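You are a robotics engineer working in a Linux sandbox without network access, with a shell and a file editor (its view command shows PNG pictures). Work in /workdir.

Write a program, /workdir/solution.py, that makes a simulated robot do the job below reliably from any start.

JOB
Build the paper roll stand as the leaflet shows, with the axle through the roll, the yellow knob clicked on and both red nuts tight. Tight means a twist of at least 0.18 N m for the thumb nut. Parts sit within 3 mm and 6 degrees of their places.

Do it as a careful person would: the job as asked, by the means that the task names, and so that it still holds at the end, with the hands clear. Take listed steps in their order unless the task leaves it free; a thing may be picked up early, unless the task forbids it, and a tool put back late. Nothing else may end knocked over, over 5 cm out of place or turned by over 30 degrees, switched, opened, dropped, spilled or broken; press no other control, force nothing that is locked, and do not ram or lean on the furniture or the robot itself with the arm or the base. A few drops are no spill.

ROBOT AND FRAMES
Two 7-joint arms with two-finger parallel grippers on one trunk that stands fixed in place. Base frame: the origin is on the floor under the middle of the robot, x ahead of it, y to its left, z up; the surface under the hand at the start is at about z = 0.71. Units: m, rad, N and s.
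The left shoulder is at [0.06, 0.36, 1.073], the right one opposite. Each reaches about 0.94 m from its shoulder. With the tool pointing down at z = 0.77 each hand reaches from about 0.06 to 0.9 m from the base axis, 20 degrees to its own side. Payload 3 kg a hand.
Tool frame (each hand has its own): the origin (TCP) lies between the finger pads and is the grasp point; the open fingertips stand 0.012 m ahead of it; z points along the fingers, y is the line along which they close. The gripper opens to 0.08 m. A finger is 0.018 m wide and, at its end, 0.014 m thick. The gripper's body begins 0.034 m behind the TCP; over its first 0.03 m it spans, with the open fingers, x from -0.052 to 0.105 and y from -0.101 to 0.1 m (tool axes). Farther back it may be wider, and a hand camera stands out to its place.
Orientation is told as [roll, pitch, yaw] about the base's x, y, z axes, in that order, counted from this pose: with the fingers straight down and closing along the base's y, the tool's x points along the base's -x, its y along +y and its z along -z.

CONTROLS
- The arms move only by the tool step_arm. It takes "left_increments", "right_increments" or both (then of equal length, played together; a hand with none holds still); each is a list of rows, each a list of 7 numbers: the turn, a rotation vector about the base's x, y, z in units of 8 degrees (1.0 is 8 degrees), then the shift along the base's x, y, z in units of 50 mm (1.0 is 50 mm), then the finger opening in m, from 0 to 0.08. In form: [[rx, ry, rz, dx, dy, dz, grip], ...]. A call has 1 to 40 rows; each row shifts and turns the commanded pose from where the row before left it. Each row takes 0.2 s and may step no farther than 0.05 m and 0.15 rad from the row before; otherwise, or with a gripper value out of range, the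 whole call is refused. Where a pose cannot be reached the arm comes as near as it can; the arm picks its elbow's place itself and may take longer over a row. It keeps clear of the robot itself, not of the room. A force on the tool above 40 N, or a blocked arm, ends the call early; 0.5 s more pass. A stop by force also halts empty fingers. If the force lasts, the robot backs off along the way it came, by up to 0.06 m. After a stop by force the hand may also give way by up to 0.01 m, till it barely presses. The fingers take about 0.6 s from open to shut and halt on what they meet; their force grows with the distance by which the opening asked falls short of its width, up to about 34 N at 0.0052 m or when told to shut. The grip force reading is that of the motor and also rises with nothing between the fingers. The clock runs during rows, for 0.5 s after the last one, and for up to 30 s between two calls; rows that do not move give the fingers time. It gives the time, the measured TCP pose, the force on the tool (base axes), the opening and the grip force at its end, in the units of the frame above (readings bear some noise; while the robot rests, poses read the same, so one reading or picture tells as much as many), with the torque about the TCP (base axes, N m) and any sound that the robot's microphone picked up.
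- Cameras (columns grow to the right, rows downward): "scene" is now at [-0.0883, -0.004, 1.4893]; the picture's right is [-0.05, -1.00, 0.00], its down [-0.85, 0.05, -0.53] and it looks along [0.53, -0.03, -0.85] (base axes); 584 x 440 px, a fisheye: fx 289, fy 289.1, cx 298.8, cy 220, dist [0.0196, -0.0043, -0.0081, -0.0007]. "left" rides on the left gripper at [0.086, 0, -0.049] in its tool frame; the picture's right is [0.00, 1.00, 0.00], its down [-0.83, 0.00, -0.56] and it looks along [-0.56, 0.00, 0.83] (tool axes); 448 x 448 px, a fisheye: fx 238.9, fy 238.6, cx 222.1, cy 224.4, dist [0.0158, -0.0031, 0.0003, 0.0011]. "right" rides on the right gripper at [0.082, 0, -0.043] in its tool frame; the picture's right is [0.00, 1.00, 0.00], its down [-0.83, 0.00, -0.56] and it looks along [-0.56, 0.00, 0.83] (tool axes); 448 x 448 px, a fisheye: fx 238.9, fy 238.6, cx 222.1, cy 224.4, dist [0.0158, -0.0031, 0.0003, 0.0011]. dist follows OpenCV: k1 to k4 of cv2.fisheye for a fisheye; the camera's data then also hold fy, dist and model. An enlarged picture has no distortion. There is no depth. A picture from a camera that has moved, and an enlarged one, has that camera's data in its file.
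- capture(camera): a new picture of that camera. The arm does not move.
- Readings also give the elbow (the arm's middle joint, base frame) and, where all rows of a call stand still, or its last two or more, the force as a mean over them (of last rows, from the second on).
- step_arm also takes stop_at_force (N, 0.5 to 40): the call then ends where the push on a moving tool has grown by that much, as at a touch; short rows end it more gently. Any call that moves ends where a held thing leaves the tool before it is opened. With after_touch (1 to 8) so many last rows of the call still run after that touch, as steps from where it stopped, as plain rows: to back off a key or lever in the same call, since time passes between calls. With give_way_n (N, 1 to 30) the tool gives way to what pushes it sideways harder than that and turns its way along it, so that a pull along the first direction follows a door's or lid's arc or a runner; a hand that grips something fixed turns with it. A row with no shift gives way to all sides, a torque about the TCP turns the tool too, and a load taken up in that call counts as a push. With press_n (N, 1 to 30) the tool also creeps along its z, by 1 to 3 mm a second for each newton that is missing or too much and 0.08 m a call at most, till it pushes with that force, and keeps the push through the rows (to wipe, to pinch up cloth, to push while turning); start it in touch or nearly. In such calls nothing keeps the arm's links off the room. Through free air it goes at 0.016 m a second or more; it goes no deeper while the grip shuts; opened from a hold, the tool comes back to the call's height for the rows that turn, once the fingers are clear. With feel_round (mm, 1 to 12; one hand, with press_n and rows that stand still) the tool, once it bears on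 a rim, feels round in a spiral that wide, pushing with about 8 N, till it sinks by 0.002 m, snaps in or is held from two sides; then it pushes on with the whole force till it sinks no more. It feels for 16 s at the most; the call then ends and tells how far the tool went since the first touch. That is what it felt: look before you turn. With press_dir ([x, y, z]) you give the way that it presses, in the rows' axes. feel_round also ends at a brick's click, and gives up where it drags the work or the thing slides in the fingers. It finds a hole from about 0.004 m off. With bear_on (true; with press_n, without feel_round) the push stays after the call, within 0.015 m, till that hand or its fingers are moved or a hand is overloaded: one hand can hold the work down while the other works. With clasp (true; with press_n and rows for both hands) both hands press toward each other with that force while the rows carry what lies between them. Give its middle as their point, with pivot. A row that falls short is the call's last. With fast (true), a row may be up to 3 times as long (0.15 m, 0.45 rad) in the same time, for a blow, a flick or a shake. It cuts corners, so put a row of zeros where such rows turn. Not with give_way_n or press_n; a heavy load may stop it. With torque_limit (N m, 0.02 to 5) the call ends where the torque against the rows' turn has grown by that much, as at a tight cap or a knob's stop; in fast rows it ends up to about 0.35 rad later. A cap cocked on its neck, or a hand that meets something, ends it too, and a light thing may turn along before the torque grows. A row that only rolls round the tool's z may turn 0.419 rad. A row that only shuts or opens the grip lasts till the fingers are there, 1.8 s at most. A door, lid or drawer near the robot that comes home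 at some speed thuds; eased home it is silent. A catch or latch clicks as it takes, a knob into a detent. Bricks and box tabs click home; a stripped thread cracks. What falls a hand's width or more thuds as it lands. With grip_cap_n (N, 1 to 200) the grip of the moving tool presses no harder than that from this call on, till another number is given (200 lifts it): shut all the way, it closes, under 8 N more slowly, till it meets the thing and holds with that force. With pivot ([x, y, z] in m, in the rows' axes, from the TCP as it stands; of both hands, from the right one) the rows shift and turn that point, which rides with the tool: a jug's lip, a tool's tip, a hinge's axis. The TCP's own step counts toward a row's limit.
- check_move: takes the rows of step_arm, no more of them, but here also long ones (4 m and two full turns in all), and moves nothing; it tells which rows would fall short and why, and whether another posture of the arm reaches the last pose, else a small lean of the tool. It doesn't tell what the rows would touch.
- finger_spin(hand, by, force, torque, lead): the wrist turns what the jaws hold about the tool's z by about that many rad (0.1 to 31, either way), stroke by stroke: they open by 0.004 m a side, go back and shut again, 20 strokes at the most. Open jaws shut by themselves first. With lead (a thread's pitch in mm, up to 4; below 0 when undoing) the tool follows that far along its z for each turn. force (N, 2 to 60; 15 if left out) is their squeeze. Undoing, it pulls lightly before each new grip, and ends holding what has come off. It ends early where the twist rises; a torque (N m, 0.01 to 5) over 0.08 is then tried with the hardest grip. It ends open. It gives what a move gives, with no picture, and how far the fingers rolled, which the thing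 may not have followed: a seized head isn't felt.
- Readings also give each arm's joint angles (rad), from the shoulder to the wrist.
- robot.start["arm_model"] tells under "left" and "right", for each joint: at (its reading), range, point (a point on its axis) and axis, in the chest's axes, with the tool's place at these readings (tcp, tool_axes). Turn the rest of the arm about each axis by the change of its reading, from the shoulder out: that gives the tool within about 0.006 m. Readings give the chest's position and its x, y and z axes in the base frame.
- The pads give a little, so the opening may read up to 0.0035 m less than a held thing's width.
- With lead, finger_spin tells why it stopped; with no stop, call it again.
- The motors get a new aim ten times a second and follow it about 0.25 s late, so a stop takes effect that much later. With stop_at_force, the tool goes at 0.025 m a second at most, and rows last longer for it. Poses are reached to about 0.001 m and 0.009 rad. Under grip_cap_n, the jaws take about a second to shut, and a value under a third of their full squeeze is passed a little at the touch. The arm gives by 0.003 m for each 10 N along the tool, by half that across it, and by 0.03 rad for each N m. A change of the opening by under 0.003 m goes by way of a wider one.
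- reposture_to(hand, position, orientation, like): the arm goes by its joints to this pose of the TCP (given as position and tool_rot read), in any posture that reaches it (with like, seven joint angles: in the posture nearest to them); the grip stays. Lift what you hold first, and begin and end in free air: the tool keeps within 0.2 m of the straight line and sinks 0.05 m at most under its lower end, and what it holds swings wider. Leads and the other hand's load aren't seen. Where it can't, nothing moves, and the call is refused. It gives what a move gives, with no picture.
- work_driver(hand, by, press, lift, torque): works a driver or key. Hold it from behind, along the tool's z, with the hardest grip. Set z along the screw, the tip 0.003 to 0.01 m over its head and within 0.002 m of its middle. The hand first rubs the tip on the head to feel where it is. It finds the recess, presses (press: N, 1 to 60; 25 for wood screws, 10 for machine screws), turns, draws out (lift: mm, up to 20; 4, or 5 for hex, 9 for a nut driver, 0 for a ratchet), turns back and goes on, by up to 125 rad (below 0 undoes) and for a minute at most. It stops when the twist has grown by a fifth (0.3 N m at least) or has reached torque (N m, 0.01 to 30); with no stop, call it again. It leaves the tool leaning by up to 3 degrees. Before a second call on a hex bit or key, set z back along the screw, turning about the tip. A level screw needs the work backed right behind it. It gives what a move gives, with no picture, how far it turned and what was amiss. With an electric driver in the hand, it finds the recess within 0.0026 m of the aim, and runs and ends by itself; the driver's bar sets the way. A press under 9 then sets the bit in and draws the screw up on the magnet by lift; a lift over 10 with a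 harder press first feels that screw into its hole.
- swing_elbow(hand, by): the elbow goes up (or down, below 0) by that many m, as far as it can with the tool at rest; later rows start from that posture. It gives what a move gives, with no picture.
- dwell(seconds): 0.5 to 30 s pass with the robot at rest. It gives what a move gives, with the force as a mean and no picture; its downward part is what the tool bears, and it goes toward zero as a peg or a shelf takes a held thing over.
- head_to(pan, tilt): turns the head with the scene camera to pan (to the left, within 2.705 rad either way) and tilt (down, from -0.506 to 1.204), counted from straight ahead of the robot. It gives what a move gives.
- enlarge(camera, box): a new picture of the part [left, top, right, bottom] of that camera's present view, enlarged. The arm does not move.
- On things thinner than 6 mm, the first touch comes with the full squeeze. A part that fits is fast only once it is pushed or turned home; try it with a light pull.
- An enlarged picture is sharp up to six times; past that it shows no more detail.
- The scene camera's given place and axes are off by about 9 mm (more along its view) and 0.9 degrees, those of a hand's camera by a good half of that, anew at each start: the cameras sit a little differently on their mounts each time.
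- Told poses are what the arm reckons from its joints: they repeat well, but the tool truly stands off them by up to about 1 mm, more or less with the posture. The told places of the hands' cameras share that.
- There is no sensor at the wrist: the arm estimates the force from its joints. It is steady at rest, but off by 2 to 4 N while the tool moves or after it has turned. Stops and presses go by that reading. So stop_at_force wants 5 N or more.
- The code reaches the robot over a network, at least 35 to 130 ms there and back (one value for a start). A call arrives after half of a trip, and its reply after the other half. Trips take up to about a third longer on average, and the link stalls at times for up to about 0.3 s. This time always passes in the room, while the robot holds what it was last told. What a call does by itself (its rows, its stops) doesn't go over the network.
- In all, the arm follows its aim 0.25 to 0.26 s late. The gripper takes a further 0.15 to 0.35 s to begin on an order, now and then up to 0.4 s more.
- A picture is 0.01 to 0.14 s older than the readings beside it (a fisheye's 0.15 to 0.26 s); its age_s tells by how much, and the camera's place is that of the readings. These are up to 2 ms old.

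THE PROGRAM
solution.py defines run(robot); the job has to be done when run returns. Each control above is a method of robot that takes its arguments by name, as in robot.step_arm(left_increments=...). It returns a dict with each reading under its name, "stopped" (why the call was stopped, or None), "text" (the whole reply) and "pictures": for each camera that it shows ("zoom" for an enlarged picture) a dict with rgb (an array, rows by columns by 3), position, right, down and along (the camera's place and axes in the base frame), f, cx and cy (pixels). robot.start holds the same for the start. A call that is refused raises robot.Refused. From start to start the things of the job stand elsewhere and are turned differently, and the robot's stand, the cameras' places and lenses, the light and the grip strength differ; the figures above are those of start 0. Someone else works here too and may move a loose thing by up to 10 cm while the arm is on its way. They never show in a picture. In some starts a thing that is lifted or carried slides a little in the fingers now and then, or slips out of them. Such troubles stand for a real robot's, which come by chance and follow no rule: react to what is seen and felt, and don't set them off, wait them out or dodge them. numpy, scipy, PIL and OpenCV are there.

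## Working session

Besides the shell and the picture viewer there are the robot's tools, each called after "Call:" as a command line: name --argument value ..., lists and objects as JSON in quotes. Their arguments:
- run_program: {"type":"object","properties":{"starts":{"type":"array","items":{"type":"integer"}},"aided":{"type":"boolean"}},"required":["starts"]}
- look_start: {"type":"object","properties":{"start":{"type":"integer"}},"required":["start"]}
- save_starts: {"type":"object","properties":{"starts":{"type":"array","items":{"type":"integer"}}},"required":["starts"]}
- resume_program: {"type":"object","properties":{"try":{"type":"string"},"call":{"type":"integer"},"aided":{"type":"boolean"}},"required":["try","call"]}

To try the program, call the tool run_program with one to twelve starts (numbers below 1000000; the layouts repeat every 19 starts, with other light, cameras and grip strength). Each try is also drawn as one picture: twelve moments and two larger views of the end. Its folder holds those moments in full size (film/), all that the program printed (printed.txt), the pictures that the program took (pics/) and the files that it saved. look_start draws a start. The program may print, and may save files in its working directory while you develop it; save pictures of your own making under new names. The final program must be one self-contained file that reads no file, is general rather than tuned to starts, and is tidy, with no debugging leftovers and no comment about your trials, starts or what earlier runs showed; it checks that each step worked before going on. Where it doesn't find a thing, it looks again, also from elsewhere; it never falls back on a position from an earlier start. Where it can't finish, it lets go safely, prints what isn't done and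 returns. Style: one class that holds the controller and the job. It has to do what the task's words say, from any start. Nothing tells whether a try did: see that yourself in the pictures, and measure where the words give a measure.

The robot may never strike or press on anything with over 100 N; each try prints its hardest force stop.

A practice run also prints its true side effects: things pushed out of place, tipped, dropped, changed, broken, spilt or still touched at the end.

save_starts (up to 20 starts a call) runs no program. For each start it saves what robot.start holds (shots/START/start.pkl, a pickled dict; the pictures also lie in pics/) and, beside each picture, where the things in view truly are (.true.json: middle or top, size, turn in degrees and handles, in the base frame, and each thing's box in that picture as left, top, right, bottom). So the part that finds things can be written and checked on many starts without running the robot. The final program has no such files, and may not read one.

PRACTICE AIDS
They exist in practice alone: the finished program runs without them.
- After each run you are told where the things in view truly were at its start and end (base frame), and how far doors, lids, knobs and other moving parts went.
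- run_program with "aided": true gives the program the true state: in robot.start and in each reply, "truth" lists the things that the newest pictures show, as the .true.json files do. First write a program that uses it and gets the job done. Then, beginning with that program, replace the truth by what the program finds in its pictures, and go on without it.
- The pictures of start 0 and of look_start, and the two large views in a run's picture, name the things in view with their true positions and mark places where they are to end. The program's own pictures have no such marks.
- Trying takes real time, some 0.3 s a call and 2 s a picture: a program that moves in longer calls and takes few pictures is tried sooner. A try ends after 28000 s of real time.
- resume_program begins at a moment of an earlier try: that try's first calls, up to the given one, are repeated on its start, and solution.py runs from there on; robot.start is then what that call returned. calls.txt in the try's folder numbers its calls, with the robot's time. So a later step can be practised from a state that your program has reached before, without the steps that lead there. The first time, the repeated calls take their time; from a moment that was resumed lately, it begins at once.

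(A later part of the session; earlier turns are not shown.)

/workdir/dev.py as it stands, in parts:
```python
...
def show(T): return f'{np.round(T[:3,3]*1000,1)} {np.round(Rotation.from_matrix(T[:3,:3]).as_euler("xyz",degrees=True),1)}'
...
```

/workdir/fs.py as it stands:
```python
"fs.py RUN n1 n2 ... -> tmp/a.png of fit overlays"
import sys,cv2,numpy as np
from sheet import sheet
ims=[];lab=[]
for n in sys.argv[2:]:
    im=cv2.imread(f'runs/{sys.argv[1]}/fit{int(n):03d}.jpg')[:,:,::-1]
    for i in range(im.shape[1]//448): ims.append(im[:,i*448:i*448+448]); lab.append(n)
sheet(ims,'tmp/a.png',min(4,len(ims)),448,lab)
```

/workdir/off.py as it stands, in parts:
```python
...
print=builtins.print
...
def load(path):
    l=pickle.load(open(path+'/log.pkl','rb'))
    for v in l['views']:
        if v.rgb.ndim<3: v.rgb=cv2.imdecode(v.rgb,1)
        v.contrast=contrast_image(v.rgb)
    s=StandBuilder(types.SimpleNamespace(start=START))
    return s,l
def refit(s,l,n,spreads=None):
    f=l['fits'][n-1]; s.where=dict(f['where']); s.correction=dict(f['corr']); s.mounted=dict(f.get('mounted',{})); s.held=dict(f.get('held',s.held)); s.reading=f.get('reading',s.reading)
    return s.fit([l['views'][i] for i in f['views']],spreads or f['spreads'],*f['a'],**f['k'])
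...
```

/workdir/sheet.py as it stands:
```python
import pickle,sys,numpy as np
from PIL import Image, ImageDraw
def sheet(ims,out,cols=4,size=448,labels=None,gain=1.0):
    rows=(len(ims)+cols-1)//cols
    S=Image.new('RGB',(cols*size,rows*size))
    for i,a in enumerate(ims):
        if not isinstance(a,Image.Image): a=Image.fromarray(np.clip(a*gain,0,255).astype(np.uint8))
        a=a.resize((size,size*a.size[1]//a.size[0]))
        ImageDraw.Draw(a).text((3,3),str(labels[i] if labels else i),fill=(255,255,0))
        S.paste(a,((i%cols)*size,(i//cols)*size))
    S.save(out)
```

```bash
cd /workdir
sed -n '/begin mount_ledge/,$p' runs/026_start12/log.txt | cut -c1-230 | head -40; echo ......; sed -n '/begin mount_roll/,$p' runs/026_start9/log.txt | cut -c1-230 | grep -v "grip_cap" | sed -n '22,120p'
```

```text
== begin mount_ledge ()
 meas 83-83 #229 ledge 0.81 [-2.3  3.4  1.5] [-0.8  0.2  0.1]
 meas 84-84 #231 ledge 0.78 [ 0.2  0.6 -0.5] [ 0.2 -0.1  0. ]
 #233 t=379 step_arm {'stop_at_force': 9} l [778.9 325.6 736. ] F[1.1 2.9 0.4] T[ 0.07 -0.07  0.13] o76.0 
 meas 85-87 #239 ledge 0.74/0.74/0.74 [-0.2 -0.4  0.2] [ 0.2 -0.2 -0. ] | board 0.86/0.86 [ 0.8 -0.2  0.1] [-0.   0.1 -0. ]
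 meas 88-90 #242 ledge 0.77/0.76/0.77 [ 0.1 -0.2 -0. ] [0.5 0.1 0.1] | fork1 0.66/0.66/0.66 [-0.6 -1.1  0.2] [-0.1 -0.3 -0.4] | fork2 0.73/0.73 [ 0.1 -0.9 -0.6] [-0.7 -0.3 -0.4]
 meas 91-93 #245 ledge 0.76/0.76/0.76 [-0.4 -0.  -0.1] [ 0.1 -0.   0.1] | fork1 0.62/0.65/0.61 [-0.1 -0.  -0. ] [-0.   0.1 -0. ] | fork2 0.79/0.81 [ 0.  -0.  -0.2] [-0.   0.2 -0. ]
 meas 94-96 #248 ledge 0.77/0.77/0.76 [0.1 0.3 0.2] [ 0.  -0.1 -0.1] | fork1 0.66/0.66/0.67 [ 0.  -0.1  0. ] [-0.  -0.1 -0. ] | fork2 0.70/0.71/0.70 [ 0.  -0.1 -0. ] [-0. -0. -0.]
  lined [-1.16 -0.29 -0.02 -0.2  -0.43 -0.98]
 #249 t=399 step_arm {'stop_at_force': 6} l [613.4  40.3 827.1] F[-0.7 -2.2  2.8] T[ 0.54 -0.18  0.2 ] o57.7 stopped in row 11 (left hand): the force on the tool changed by as much as was asked; the commanded pose now lies on the 
 meas 97-97 #253 ledge 0.83 [ 0.4 -0.1 -0.6] [0.2 0.2 0.1] | board 0.86 [-0.3  0.5 -0.5] [ 0.  -0.   0.1]
  seat ledge [1.1 1.7 0.8] [ 0.3 -0.1 -0.2]
== 8 call 253 t=402
== begin mount_bar ()
 meas 98-98 #258 bar 0.77 [-3.9  0.2  2.6] [0.2 0.6 0.1]
 meas 99-99 #260 bar 0.90 [ 1.   0.2 -0.3] [ 0.1 -0.1  0. ]
 #262 t=419 step_arm {'stop_at_force': 9} l [515.4 510.8 741.1] F[ 0.5 -1.2 -0.6] T[ 0.12  0.21 -0.12] o39.7 
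 #264 t=425 step_arm {} l [541.6 165.9 826.4] F[1.8 6.3 1. ] T[-0.07  0.15 -0.19] o21.2 heard: thud
 meas 100-102 #269 bar 0.31/0.44/0.72 [0. 0. 0.] [-0.  0.  0.] | board 0.29/0.27/0.20 [-0.   0.   0.1] [-0.  -0.1  0. ]
!! ['mount_bar:1416', 'measure:1620', 'measure:950']
>>> Trouble: the board is not where it was.
== T1 call 269 t=428
recover {'left': 'bar', 'right': None} {'board'}
 #270 t=432 dwell {'seconds': 2} 
 #279 t=448 step_arm {'stop_at_force': 6} l [516.1 507.5 738.3] F[0.7 0.5 1.3] T[0.18 0.19 0.2 ] o20.9 
 spot board view 76 [ 593.9 -216.4  729.5] [  0.1  -0.3 -69.7] 0.84*1.0 0.40*0.5 0.27*0.6
 meas 103-103 #287 board 0.82 [-1.7  2.9  1.3] [-0.1  0.3 -0.2]
 spot bar view 78 [528.5 378.9 717.6] [-7.7  6.4 94.6] 0.91*1.0 0.90*1.0 0.90*1.0 0.90*1.0 0.90*1.0 0.90*0.9 0.90*0.9 0.89*1.0
 examine bar views 79 True [530.1 378.  716.6] [-14.8   2.8  95.1] 0.88 0.88 0.87 0.88 0.88
 fit 104 #295 v[79, 80] bar 0.88 [ 0. -0.  0.] [ 0.  0. -0.] [0.88, 0.85]
recovered {'left': None, 'right': None}
 meas 105-105 #300 bar 0.78 [-0.8 -1.3 -0.7] [-0.5 -0.2  0.1]
 meas 106-106 #302 bar 0.89 [-0.4  0.2  0. ] [ 0.1 -0.2  0. ]
 #304 t=499 step_arm {'stop_at_force': 9} l [512.6 515.1 737.4] F[0.1 0.5 1. ] T[ 0.05 -0.11  0.16] o40.0 
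!! ['mount_bar:1409', 'fetch:1030', 'take:1011', 'close_on:979']
>>> Trouble: the fingers did not close on the bar as they should.
== T2 call 306 t=502
recover {'left': None, 'right': None} {'bar'}
 #307 t=505 dwell {'seconds': 2} 
 #313 t=518 reposture_to {'hand': 'left'} l [ 419.7  359.9 1059.8] F[ 1.2 -1.1  4.5] T[0.03 0.17 0.31] o80.0[-0.   -0.4   0.    2.48  0.    1.33 -0.  ] 
......
 meas 83-85 #278 roll 0.84/0.84/0.84 [ 0.6  0.  -0. ] [-0.  0.  0.] | board 0.83/0.83 [ 0.5  0.1 -0.2] [-0. -0. -0.]
 meas 86-88 #281 roll 0.84/0.84/0.84 [-0.2 -0.2 -0.1] [-0.  0.  0.] | board 0.82/0.82 [ 0.2 -0.2 -0.1] [-0. -0.  0.]
  lined [0.18 0.25 0.46 0.25 0.25 0.35]
 #282 t=497 step_arm {'stop_at_force': 9} l [532.  -48.9 777.5] F[ 1.7  0.1 -2.6] T[ 0.04  0.36 -0.03] o55.4 
 meas 89-89 #286 roll 0.87 [-1.   1.1 -1.9] [ 0.  -0.1  0.1] | axle 0.77 [-2.3  0.8  0.4] [0.  0.1 0.4] | board 0.81 [-0.9  0.4  0.3] [ 0. -0.  0.]
  seat axle [0.  0.6 0.6] [0.2 0.3 0.4]
  seat roll [ 0.   0.9 -0. ] [0.2 0.  0.1]
== 5 call 288 t=504
== begin mount_knob ()
 meas 90-90 #294 knob 0.81 [0.8 1.7 0.8] [0.  0.1 0. ]
 meas 91-91 #296 knob 0.82 [-0.1 -0.2  0.3] [0. 0. 0.]
 #298 t=519 step_arm {'stop_at_force': 9} r [ 449.8 -222.3  728.2] F[-1.7  0.7 -0.7] T[-0.02 -0.29  0.14] o46.1 
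 meas 92-94 #307 knob 0.79/0.77/0.78 [ 0.2  0.  -0. ] [0.3 0.4 0. ] | board 0.81/0.81 [ 2.4 -0.9 -0.4] [ 0.2 -0.1  0.1]
 meas 95-97 #309 knob 0.78/0.69/0.58 [-0.7  0.2  0.4] [-0.  0.  0.] | axle 0.76/0.71 [1.1 0.9 0.9] [-0.  -0.   0.3]
 meas 98-100 #312 knob 0.77/0.67/0.55 [-0.2  0.   0.4] [ 0.1 -0.3  0. ] | axle 0.72/0.66 [ 0.1  0.1 -0. ] [0. 0. 0.]
  lined [0.03 0.13 0.38]
 meas 101-101 #316 axle 0.82 [-4.4  0.8 -0.6] [-0.   0.1 -0.1]
 meas 102-102 #318 axle 0.85 [-0.1  0.2  0.1] [ 0. -0. -0.]
 #320 t=553 step_arm {'stop_at_force': 9} l [539.9 101.7 774.4] F[ 0.5 -0.9  0. ] T[0.19 0.03 0.09] o46.4 
 #322 t=556 step_arm {'stop_at_force': 9} l [540.2  99.3 774.9] F[0.3 1.8 1.4] T[-0.01  0.08  0.01] o26.7 
 #323 t=560 step_arm {'stop_at_force': 15} r [ 528.7 -183.1  775.7] F[ -1.3 -10.8   1.8] T[ 0.21 -0.1   0.06] o27.0 heard: snap
 #326 t=564 step_arm {'stop_at_force': 9} l [539.8  99.9 774.6] F[ 0.  -0.5 -0.7] T[ 0.18 -0.11 -0.06] o26.7 
== 6 call 330 t=573
== begin centre_roll ()
 meas 103-103 #334 roll 0.83 [-0.6  1.   0.5] [-0.   0.1 -0. ] | board 0.84 [-1.9  0.2  0.1] [-0.2  0.1 -0.1]
  seat roll [0.  0.7 0.5] [ 0.2 -0.   0.1]
== 7 call 334 t=580
== begin mount_ledge ()
 meas 104-104 #339 ledge 0.84 [-2.8  1.5  0. ] [-0.4 -0.1 -0.2]
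 meas 105-105 #341 ledge 0.78 [ 0.2  0.4 -0.3] [ 0.4 -0.1  0. ]
 #343 t=593 step_arm {'stop_at_force': 9} l [645.1 319.7 736.3] F[ 1.4 -2.   1.8] T[ 0.13  0.18 -0.02] o75.7 
 meas 106-108 #350 ledge 0.72/0.72/0.72 [0.7 0.7 0.3] [-0.1 -0.3 -0.2] | board 0.82/0.82 [-0.  -0.2  0.2] [ 0.1 -0.1 -0.3]
 meas 109-111 #354 ledge 0.73/0.73/0.73 [-0.7 -0.3  0.2] [ 0.9  0.1 -0. ] | fork1 0.80/0.80 [ 0.1 -1.5 -1.2] [-0.  -0.2 -0.6] | fork2 0.56/0.56/0.56 [-0.6 -1.4 -0.2] [ 0.2 -0.3 -0.3]
 meas 112-114 #358 ledge 0.74/0.74/0.72 [-0.3  0.4 -0. ] [ 0.1  0.1 -0. ] | fork1 0.77/0.77 [ 0.1 -0.2 -0.2] [ 0.   0.  -0.1] | fork2 0.57/0.58/0.59 [-0.1 -0.2  0. ] [ 0.   0.1 -0. ]
 meas 115-117 #361 ledge 0.73/0.73/0.74 [-0.1  0.  -0. ] [ 0.  -0.   0.1] | fork1 0.66/0.66/0.66 [ 0.  -0.1 -0.1] [-0.   0.1 -0. ] | fork2 0.55/0.56/0.55 [-0.  0. -0.] [-0.   0.1  0. ]
  lined [ 0.06 -0.27  0.23  0.1  -0.28 -1.11]
 #362 t=617 step_arm {'stop_at_force': 6} l [535.8 -13.2 827.6] F[ 0.7 -0.4  1.2] T[0.03 0.03 0.36] o57.7 
 meas 118-118 #366 ledge 0.83 [ 0.6 -0.2 -0.4] [0.3 0.3 0. ] | board 0.84 [-0.4  0.3 -0.3] [-0.1  0.1  0.2]
  seat ledge [0.4 2.2 0.8] [ 0.2 -0.   0. ]
== 8 call 366 t=620
== begin mount_bar ()
 meas 119-119 #370 bar 0.86 [-3.1  0.7  2.7] [0.3 0.9 0.2]
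 meas 120-120 #372 bar 0.89 [ 0.8  0.1 -0.2] [0.2 0.1 0. ]
 #374 t=635 step_arm {'stop_at_force': 9} l [399.7 494.3 741.9] F[-0.6  0.  -0.5] T[-0.14 -0.16  0.07] o39.7 
 meas 121-123 #380 bar 0.89/0.89/0.89 [ 0.8  0.3 -4.7] [ 0.  -1.4 -0.1] | board 0.85/0.85 [ 0.4 -0.1 -0.2] [0.1 0.1 0.3]
 meas 124-126 #383 bar 0.85/0.88/0.86 [-0.1  0.1  0.3] [0.4 0.4 0.1] | board 0.84/0.84 [-0.4 -0.2 -0.1] [ 0.  -0.1  0.1]
 meas 127-129 #386 bar 0.85/0.87/0.85 [ 0.  -0.2  0.4] [ 0.  -0.  -0.1] | board 0.85/0.84 [-0.4 -0.1  0.3] [-0.1  0.  -0.1]
 meas 130-132 #389 bar 0.85/0.87/0.85 [-0.1  0.2 -0.2] [0.  0.1 0. ] | board 0.84/0.83 [0.3 0.4 0.1] [-0. -0. -0.]
  lined [-0.09 -0.44  0.34]
 #390 t=653 step_arm {'stop_at_force': 6} l [449.9 101.8 778.2] F[-0.8  0.9  0.5] T[-0.08 -0.02  0.22] o20.6 
 meas 133-135 #392 bar 0.87/0.87/0.87 [ 0.2 -0.   0.4] [ 0.1  0.1 -0.1] | board 0.85/0.85 [-0.3 -0.  -0.3] [ 0.1  0.  -0.1]
 meas 136-138 #395 bar 0.87/0.87/0.87 [ 0.1 -0.1 -0.2] [-0.   0.1  0.1] | board 0.85/0.85 [ 0.2 -0.3  0.2] [-0.1 -0.  -0. ]
  lined [0.19 0.26 0.32]
 #396 t=657 step_arm {'stop_at_force': 6} l [451.3 101.  767.5] F[-0.7 -0.1 -0.4] T[ 0.13 -0.12  0.07] o20.6 
 #397 t=660 step_arm {'stop_at_force': 6} l [451.1 101.8 753.6] F[ 0.3 -0.6 -0.1] T[-0.03 -0.09  0.08] o20.6 
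 meas 139-139 #401 bar 0.82 [ 0.5 -0.   0.2] [ 0.  0. -0.] | board 0.80 [ 0.2  0.4 -0.1] [0.  0.  0.1]
  seat bar [ 0.2 -0.4  0.3] [ 0.  -0.  -0.2]
== 9 call 401 t=663
== begin start_nut ('nut1', 'right')
 meas 140-140 #407 nut1 0.83 [0.2 0.5 1.2] [-0.  0. -0.]
 meas 141-141 #409 nut1 0.84 [ 0.1 -0.  -0.1] [-0.  0. -0.]
 #411 t=679 step_arm {'stop_at_force': 9} r [ 377.2 -190.5  727.1] F[-0.3 -1.7 -0.5] T[ 0.34 -0.02  0.1 ] o45.2 
 meas 142-142 #414 board 0.80 [ 0.6 -1.4  0.2] [ 0.  -0.   0.2]
 meas 143-145 #416 nut1 0.86/0.87/0.86 [-0.8  1.3  1.3] [-0.   0.6 -0. ] | board 0.82/0.82 [-0.1  0.7  0.1] [-0.  -0.1 -0.3]
 meas 146-148 #418 nut1 0.82/0.83/0.82 [-0.2  0.4 -0.1] [ 0. -0. -0.] | board 0.82/0.82 [-0.  -0.2 -0.1] [-0.  0. -0.]
  lined [ 0.26  0.1  -0.21]
 #419 t=690 step_arm {'stop_at_force': 9} r [ 441.3 -159.1  769.3] F[ 0.6  0.8 -0.4] T[0.03 0.08 0.18] o27.0 
 #420 t=691 step_arm {'press_n': 5} r [ 440.7 -159.7  766.1] F[-0.9 -1.6  1.2] T[-0.14 -0.03  0.09] o27.0 
 #421 t=694 step_arm {'press_n': 4} r [ 440.9 -160.3  762.8] F[-2.2 -1.   3.1] T[0.01 0.02 0.35] o26.7 
== 10 call 422 t=696
== begin tighten ('nut1', 'right')
 meas 149-149 #424 nut1 0.87 [-0.  -0.8 -0.4] [0.1 0.  0. ] | board 0.88 [0.5 1.5 0. ] [ 0.2  0.  -0.1]
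 meas 150-150 #429 nut1 0.85 [-0.4 -0.9 -1.6] [-0.  0. -0.] | board 0.86 [-0.2 -0.8 -0. ] [-0.1 -0.  -0.1]
 meas 151-151 #433 nut1 0.86 [-1.1  0.9 -1.5] [-0.1  0.  -0. ] | board 0.87 [-0.8 -0.5 -0. ] [-0.   0.  -0.3]
 meas 152-152 #437 nut1 0.87 [-1.7  0.9 -1.2] [-0. -0.  0.] | board 0.87 [-0.9 -1.4  0. ] [ 0.  -0.  -0.2]
 meas 153-153 #441 nut1 0.86 [-2.4  1.4 -1.5] [-0.1 -0.   0. ] | board 0.87 [-0.  -0.7  0. ] [-0.  -0.  -0.9]
  wrench 11.5 [26.4 26.4 27.  36. ] [0.56 0.48 0.43 0.12] 0.31
== 11 call 450 t=846
== begin start_nut ('nut2', 'left')
 meas 154-154 #455 nut2 0.89 [-0.1 -0.5 -0.2] [0. 0. 0.]
 meas 155-155 #457 nut2 0.89 [-0.3 -0.2 -0.2] [0. 0. 0.]
 #459 t=858 step_arm {'stop_at_force': 9} r [ 385.1 -423.5  732.4] F[-0.6 -0.8 -1.7] T[-0.09  0.02  0.18] o44.9 
 meas 156-156 #462 board 0.78 [ 1.  -0.8 -0.3] [-0.   0.  -0.7]
 meas 157-159 #464 nut2 0.88/0.87/0.88 [-0.2  0.1 -0.5] [-0.1  1.2 -0. ] | board 0.78/0.78 [-0.2  0.5  0.5] [-0.1  0.1  0.2]
 meas 160-162 #466 nut2 0.88/0.88/0.89 [ 0.   0.4 -0.3] [-0. -0.  0.] | board 0.78/0.78 [-0.  -0.1 -0.2] [ 0.1 -0.  -0. ]
  lined [ 0.24 -0.01  0.16]
 #467 t=871 step_arm {'stop_at_force': 9} r [452.5  92.3 770.7] F[0.1 0.6 1.3] T[-0.06  0.15  0.12] o27.0 
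 #468 t=873 step_arm {'press_n': 5} r [452.7  92.7 770.3] F[-0.7  0.1  3.6] T[-0.04 -0.15  0.14] o27.0 
 #469 t=875 step_arm {'press_n': 4} r [452.5  92.7 769.8] F[-0.2  0.1  3.7] T[-0.13  0.02  0.25] o27.0 heard: thud
 #470 t=888 step_arm {'press_n': 6, 'feel_round': 3} r [460.6  87.2 757.9] F[-1.  -1.9  2.1] T[ 0.18 -0.06  0.26] o27.0 the right tool went since the first touch: [0.0079, -0.0056, -0.0119] stopped in row 6 (right hand): it sank a
== 12 call 471 t=889
== begin tighten ('nut2', 'left')
 #474 t=896 reposture_to {'hand': 'right'} r [ 419.6 -359.9 1059.8] F[0.7 0.5 1.4] T[-0.02  0.01  0.02] o35.1[ 0.   -0.4   0.    2.48  0.    1.32  0.  ] 
 #476 t=902 step_arm {} l [452.7  91.5 792.5] F[-3.3  1.5  2.1] T[-0.21 -0.76 -0.09] o39.7 stops so far: 1, the hardest at 40 N stopped in row 15 (left hand): the force on the tool passed its limit at 40 N (the readings are from a
!! ['tighten:1493', 'go:510', 'move:462']
>>> Trouble: the left hand did not arrive (stopped in row 15 (left hand): the force on the tool passed its limit at 40 N (the readings are from after the stop); the commanded pose is now the measured one).
== T4 call 476 t=902
recover {'left': None, 'right': None} set()
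 #477 t=904 dwell {'seconds': 2} stops so far: 1, the hardest at 40 N
```

View /workdir/runs/026_start12/film.png

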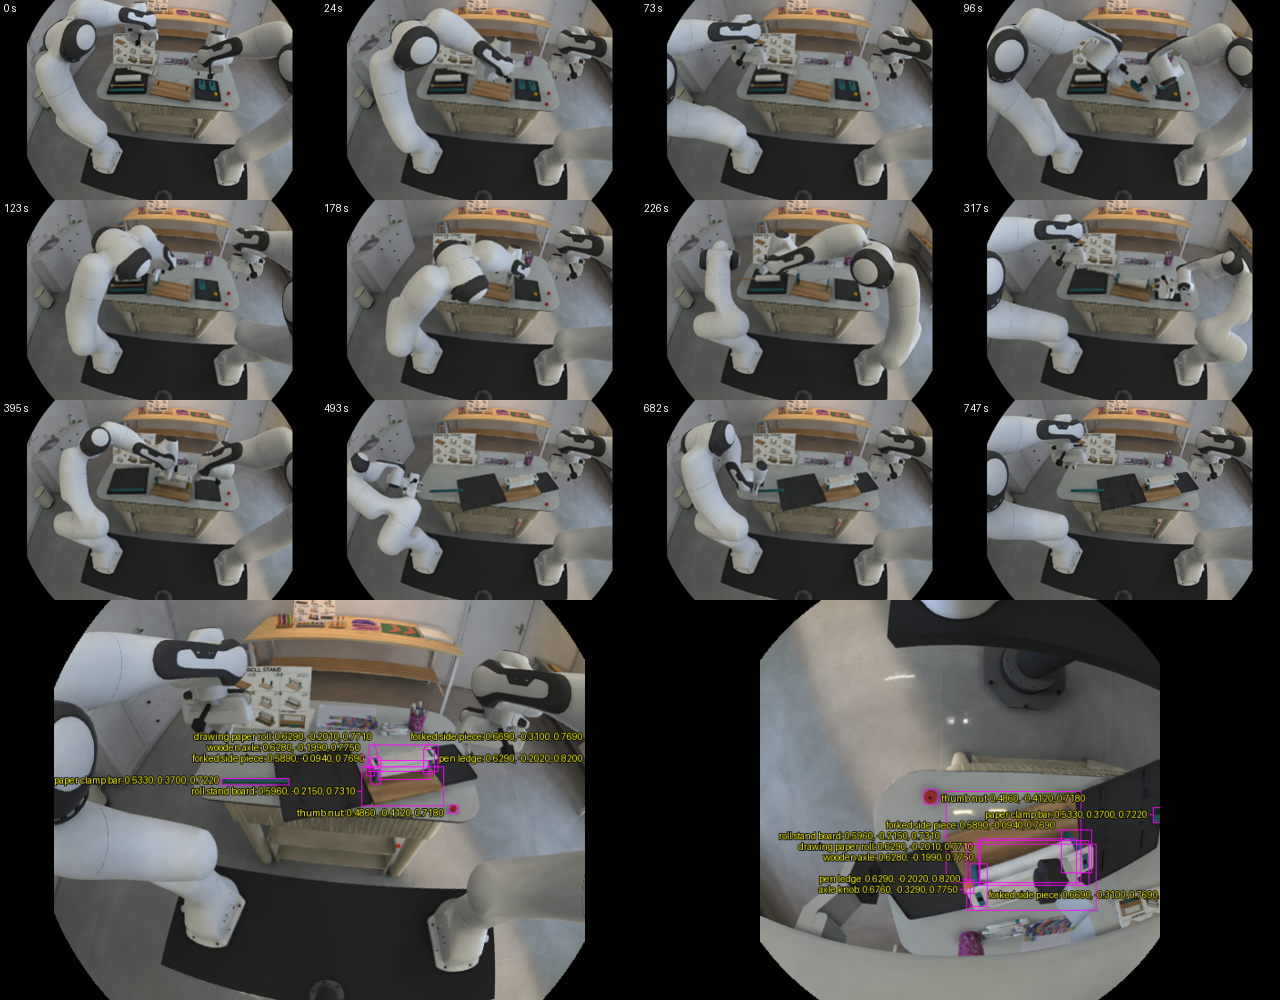

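```bash
cd /workdir && python3 fs.py 026_start12 98 99 102 106 && python3 - <<'E'
exec(open('off.py').read())
s,l=load('runs/026_start12')
for n in (100,101,102):
    r=refit(s,l,n); print(r,show(s.where['bar']))
E
```

```text
{'bar': np.float64(0.3202005932393503), 'board': np.float64(0.29247751983557835)} [514.8  30.7 801.6] [   0.2    0.2 -100.7]
{'bar': np.float64(0.44350836690085416), 'board': np.float64(0.29447133755713845)} [515.4  40.6 784. ] [   0.1    7.8 -101.3]
{'bar': np.float64(0.7093191155256222), 'board': np.float64(0.21585806614509306)} [514.4  43.9 770.2] [   1.5   12.4 -102.5]
```

View /workdir/tmp/a.png

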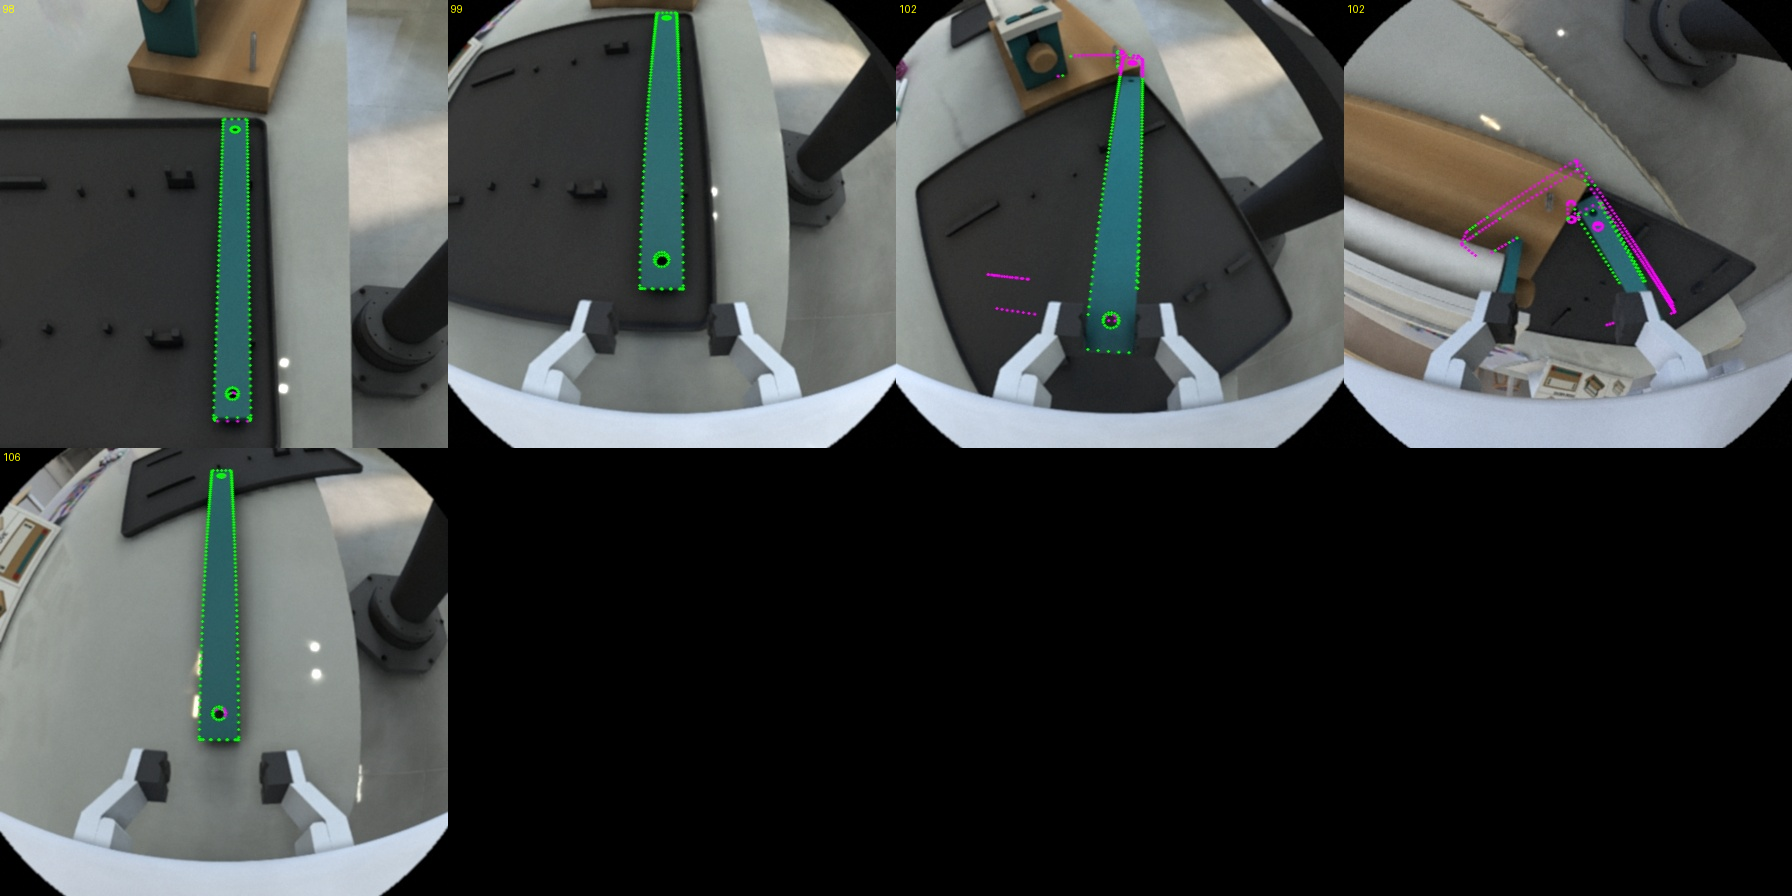

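```bash
cd /workdir && python3 fs.py 026_start9 139 142 153 156 162 && sed -n '/== T4/,$p' runs/026_start9/log.txt | cut -c1-200 | head -12; sed -n '/begin mount_fork (.fork2/,/== 4/p' runs/026_start9/log.txt | cut -c1-250
```

```text
== T4 call 476 t=902
recover {'left': None, 'right': None} set()
 #477 t=904 dwell {'seconds': 2} stops so far: 1, the hardest at 40 N
recovered {'left': None, 'right': None}
 #485 t=919 step_arm {} l [454.   91.9 792.3] F[-3.6  1.4  2.6] T[-0.31 -0.79 -0.17] o39.7 stops so far: 2, the hardest at 40 N stopped in row 15 (left hand): the force on the tool passed its limit at
!! ['tighten:1493', 'go:510', 'move:462']
>>> Trouble: the left hand did not arrive (stopped in row 15 (left hand): the force on the tool passed its limit at 40 N (the readings are from after the stop); the commanded pose is now the measured 
== T5 call 485 t=919
recover {'left': None, 'right': None} set()
 #486 t=922 dwell {'seconds': 2} stops so far: 2, the hardest at 40 N
recovered {'left': None, 'right': None}
 #494 t=936 step_arm {} l [453.2  91.1 792.4] F[-3.7  1.1  3.4] T[-0.18 -0.81 -0.15] o39.7 stops so far: 3, the hardest at 40 N stopped in row 14 (left hand): the force on the tool passed its limit at
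== begin mount_fork ('fork2',)
 #123 t=224 reposture_to {'hand': 'right'} r [ 420.  -359.9 1060. ] F[ 1.4 -2.4 -0.1] T[0.23 0.11 0.02] o71.6[ 0.   -0.4  -0.    2.48 -0.    1.33  0.01] 
 meas 32-32 #125 fork2 0.86 [ 0.5  1.6 -0.2] [ 0.5 -0.2  0.2]
 meas 33-33 #127 fork2 0.85 [0.3 0.2 0.2] [ 0.1 -0.  -0. ]
 #129 t=234 step_arm {'stop_at_force': 9} r [ 456.5 -332.5  729.8] F[3.2 1.  2.1] T[-0.07  0.42  0.1 ] o71.6 
 #131 t=239 step_arm {} r [ 456.4 -210.9  898.6] F[  5.6 -23.4  -4.4] T[-0.55  0.21 -1.17] o53.1 right hand out of reach, approached as far as the arm can: row 14 (row 14: the arm would meet the other arm; short by 0.017 m and 0.105 rad)
!! ['mount_fork:1150', 'hand_over:1135', 'go:510', 'move:462']
>>> Trouble: the right hand did not arrive (it fell short).
== T1 call 131 t=239
recover {'left': None, 'right': 'fork2'} set()
 #132 t=242 dwell {'seconds': 2} 
 #139 t=255 reposture_to {'hand': 'left'} l [ 420.   359.7 1059.9] F[ 1.7 -0.8  1.2] T[ 0.14  0.66 -0.01] o79.8[ 0.   -0.4  -0.    2.48 -0.    1.33  0.  ] 
 #142 t=260 reposture_to {'hand': 'right'} r [ 419.9 -359.7 1060.3] F[ 1.2 -0.2  1.5] T[0.01 0.25 0.01] o53.6[ 0.01 -0.4  -0.01  2.48  0.    1.33  0.  ] 
recovered {'left': None, 'right': 'fork2'}
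 meas 34-36 #148 fork2 0.33/0.34/0.34 [-0.  0.  0.] [ 0.  0. -0.]
!! ['mount_fork:1150', 'hand_over:1138', 'measure:1620', 'measure:950']
>>> Trouble: the fork2 is not where it was.
== T2 call 148 t=275
recover {'left': None, 'right': 'fork2'} {'fork2'}
 #149 t=278 dwell {'seconds': 2} 
 #155 t=292 step_arm {'stop_at_force': 6} r [ 465.8 -352.   749.1] F[ 0.3 -0.9 -1.5] T[-0.03 -0.11  0.11] o53.4 stopped in row 4 (right hand): the force on the tool changed by as much as was asked; the commanded pose now lies on the row's line, as fa
 spot fork2 view 28 [ 459.6 -351.6  720.9] [-0.  -0.1 -2. ] 0.87*1.0 0.87*0.9 0.87*0.9 0.87*0.9 0.87*0.9 0.87*0.9 0.86*0.9 0.86*0.9
 examine fork2 views 29 True [ 459.9 -350.9  722.6] [ 0.3 -3.6 -1.6] 0.86 0.86 0.86 0.86 0.86
 fit 37 #168 v[29, 30] fork2 0.86 [-0. -0. -0.] [-0. -0.  0.] [0.86, 0.87]
recovered {'left': None, 'right': None}
 meas 38-40 #173 fork2 0.22/0.29/0.31 [0. 0. 0.] [0. 0. 0.]
!! ['mount_fork:1149', 'fetch:1030', 'take:1004', 'measure:1620', 'measure:950']
>>> Trouble: the fork2 is not where it was.
== T3 call 173 t=325
recover {'left': None, 'right': None} {'fork2'}
 #174 t=328 dwell {'seconds': 2} 
 spot fork2 view 32 [ 395.9 -336.   730.7] [-3.7  1.3  0.3] 0.89*1.0 0.89*1.0 0.89*0.9 0.89*0.9 0.89*0.9 0.89*0.9 0.89*0.9 0.89*0.9
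 examine fork2 views 33 True [ 397.4 -334.7  721.8] [0.2 0.  0.6] 0.86 0.86 0.86 0.86 0.86
 fit 41 #188 v[33, 34] fork2 0.86 [-0. -0. -0.] [ 0. -0. -0.] [0.86, 0.85]
recovered {'left': None, 'right': None}
 meas 42-42 #193 fork2 0.87 [-0.1  0.2 -0.9] [ 0.1 -0.3 -0.1]
 meas 43-43 #195 fork2 0.86 [ 0.3 -0.1  0. ] [ 0.1 -0.1 -0. ]
 #197 t=365 step_arm {'stop_at_force': 9} r [ 413.3 -334.6  729.7] F[ 0.9  0.2 -0.1] T[-0.05  0.02 -0.05] o71.6 
 meas 44-46 #202 fork2 0.65/0.65/0.65 [ 0.3 -0.8 -1.7] [-0.7  0.3 -0.1]
 meas 47-49 #204 fork2 0.66/0.66/0.66 [0.1 0.1 0.3] [ 0.1 -0.3  0.1]
 #205 t=385 step_arm {'stop_at_force': 9} l [451.6  16.1 923.7] F[-0.4 -1.4  0. ] T[ 0.15 -0.03 -0.1 ] o73.7 
 meas 50-52 #213 fork2 0.68/0.68/0.68 [ 0.2 -0.   0.5] [ 0.2  0.4 -0.2] | board 0.80/0.80 [-0.2 -0.3  0.5] [-0.  -0.1  0. ]
 meas 53-55 #215 fork2 0.65/0.65/0.65 [ 0.1 -0.2 -0.2] [ 0.2 -0.4  0. ] | board 0.80/0.80 [ 0.2 -0.1  0. ] [ 0.  0. -0.]
 meas 56-58 #217 fork2 0.66/0.66/0.66 [-0.1  0.2 -0. ] [ 0.1 -0.  -0. ] | board 0.80/0.80 [ 0.  -0.3 -0.3] [-0.   0.1 -0. ]
  lined [-0.49 -0.07  0.05]
 #218 t=406 step_arm {'press_n': 10} l [538.2  75.3 806.5] F[-0.3 -0.6 10.5] T[ 0.01  0.2  -0.13] o53.4 
 #219 t=408 step_arm {'press_n': 12} l [538.3  75.2 806.5] F[-0.9  0.  12.5] T[-0.01  0.28 -0.14] o53.4 
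 meas 59-61 #223 fork2 0.70/0.70/0.70 [-0.2  0.4 -0.8] [-0.2 -0.3 -0.1] | board 0.88/0.88 [-0.2  0.2  0. ] [-0.   0.   0.1]
  seat fork2 [-0.7 -0.9 -0.1] [ 0.1 -0.7 -0.1]
== 4 call 223 t=413
```

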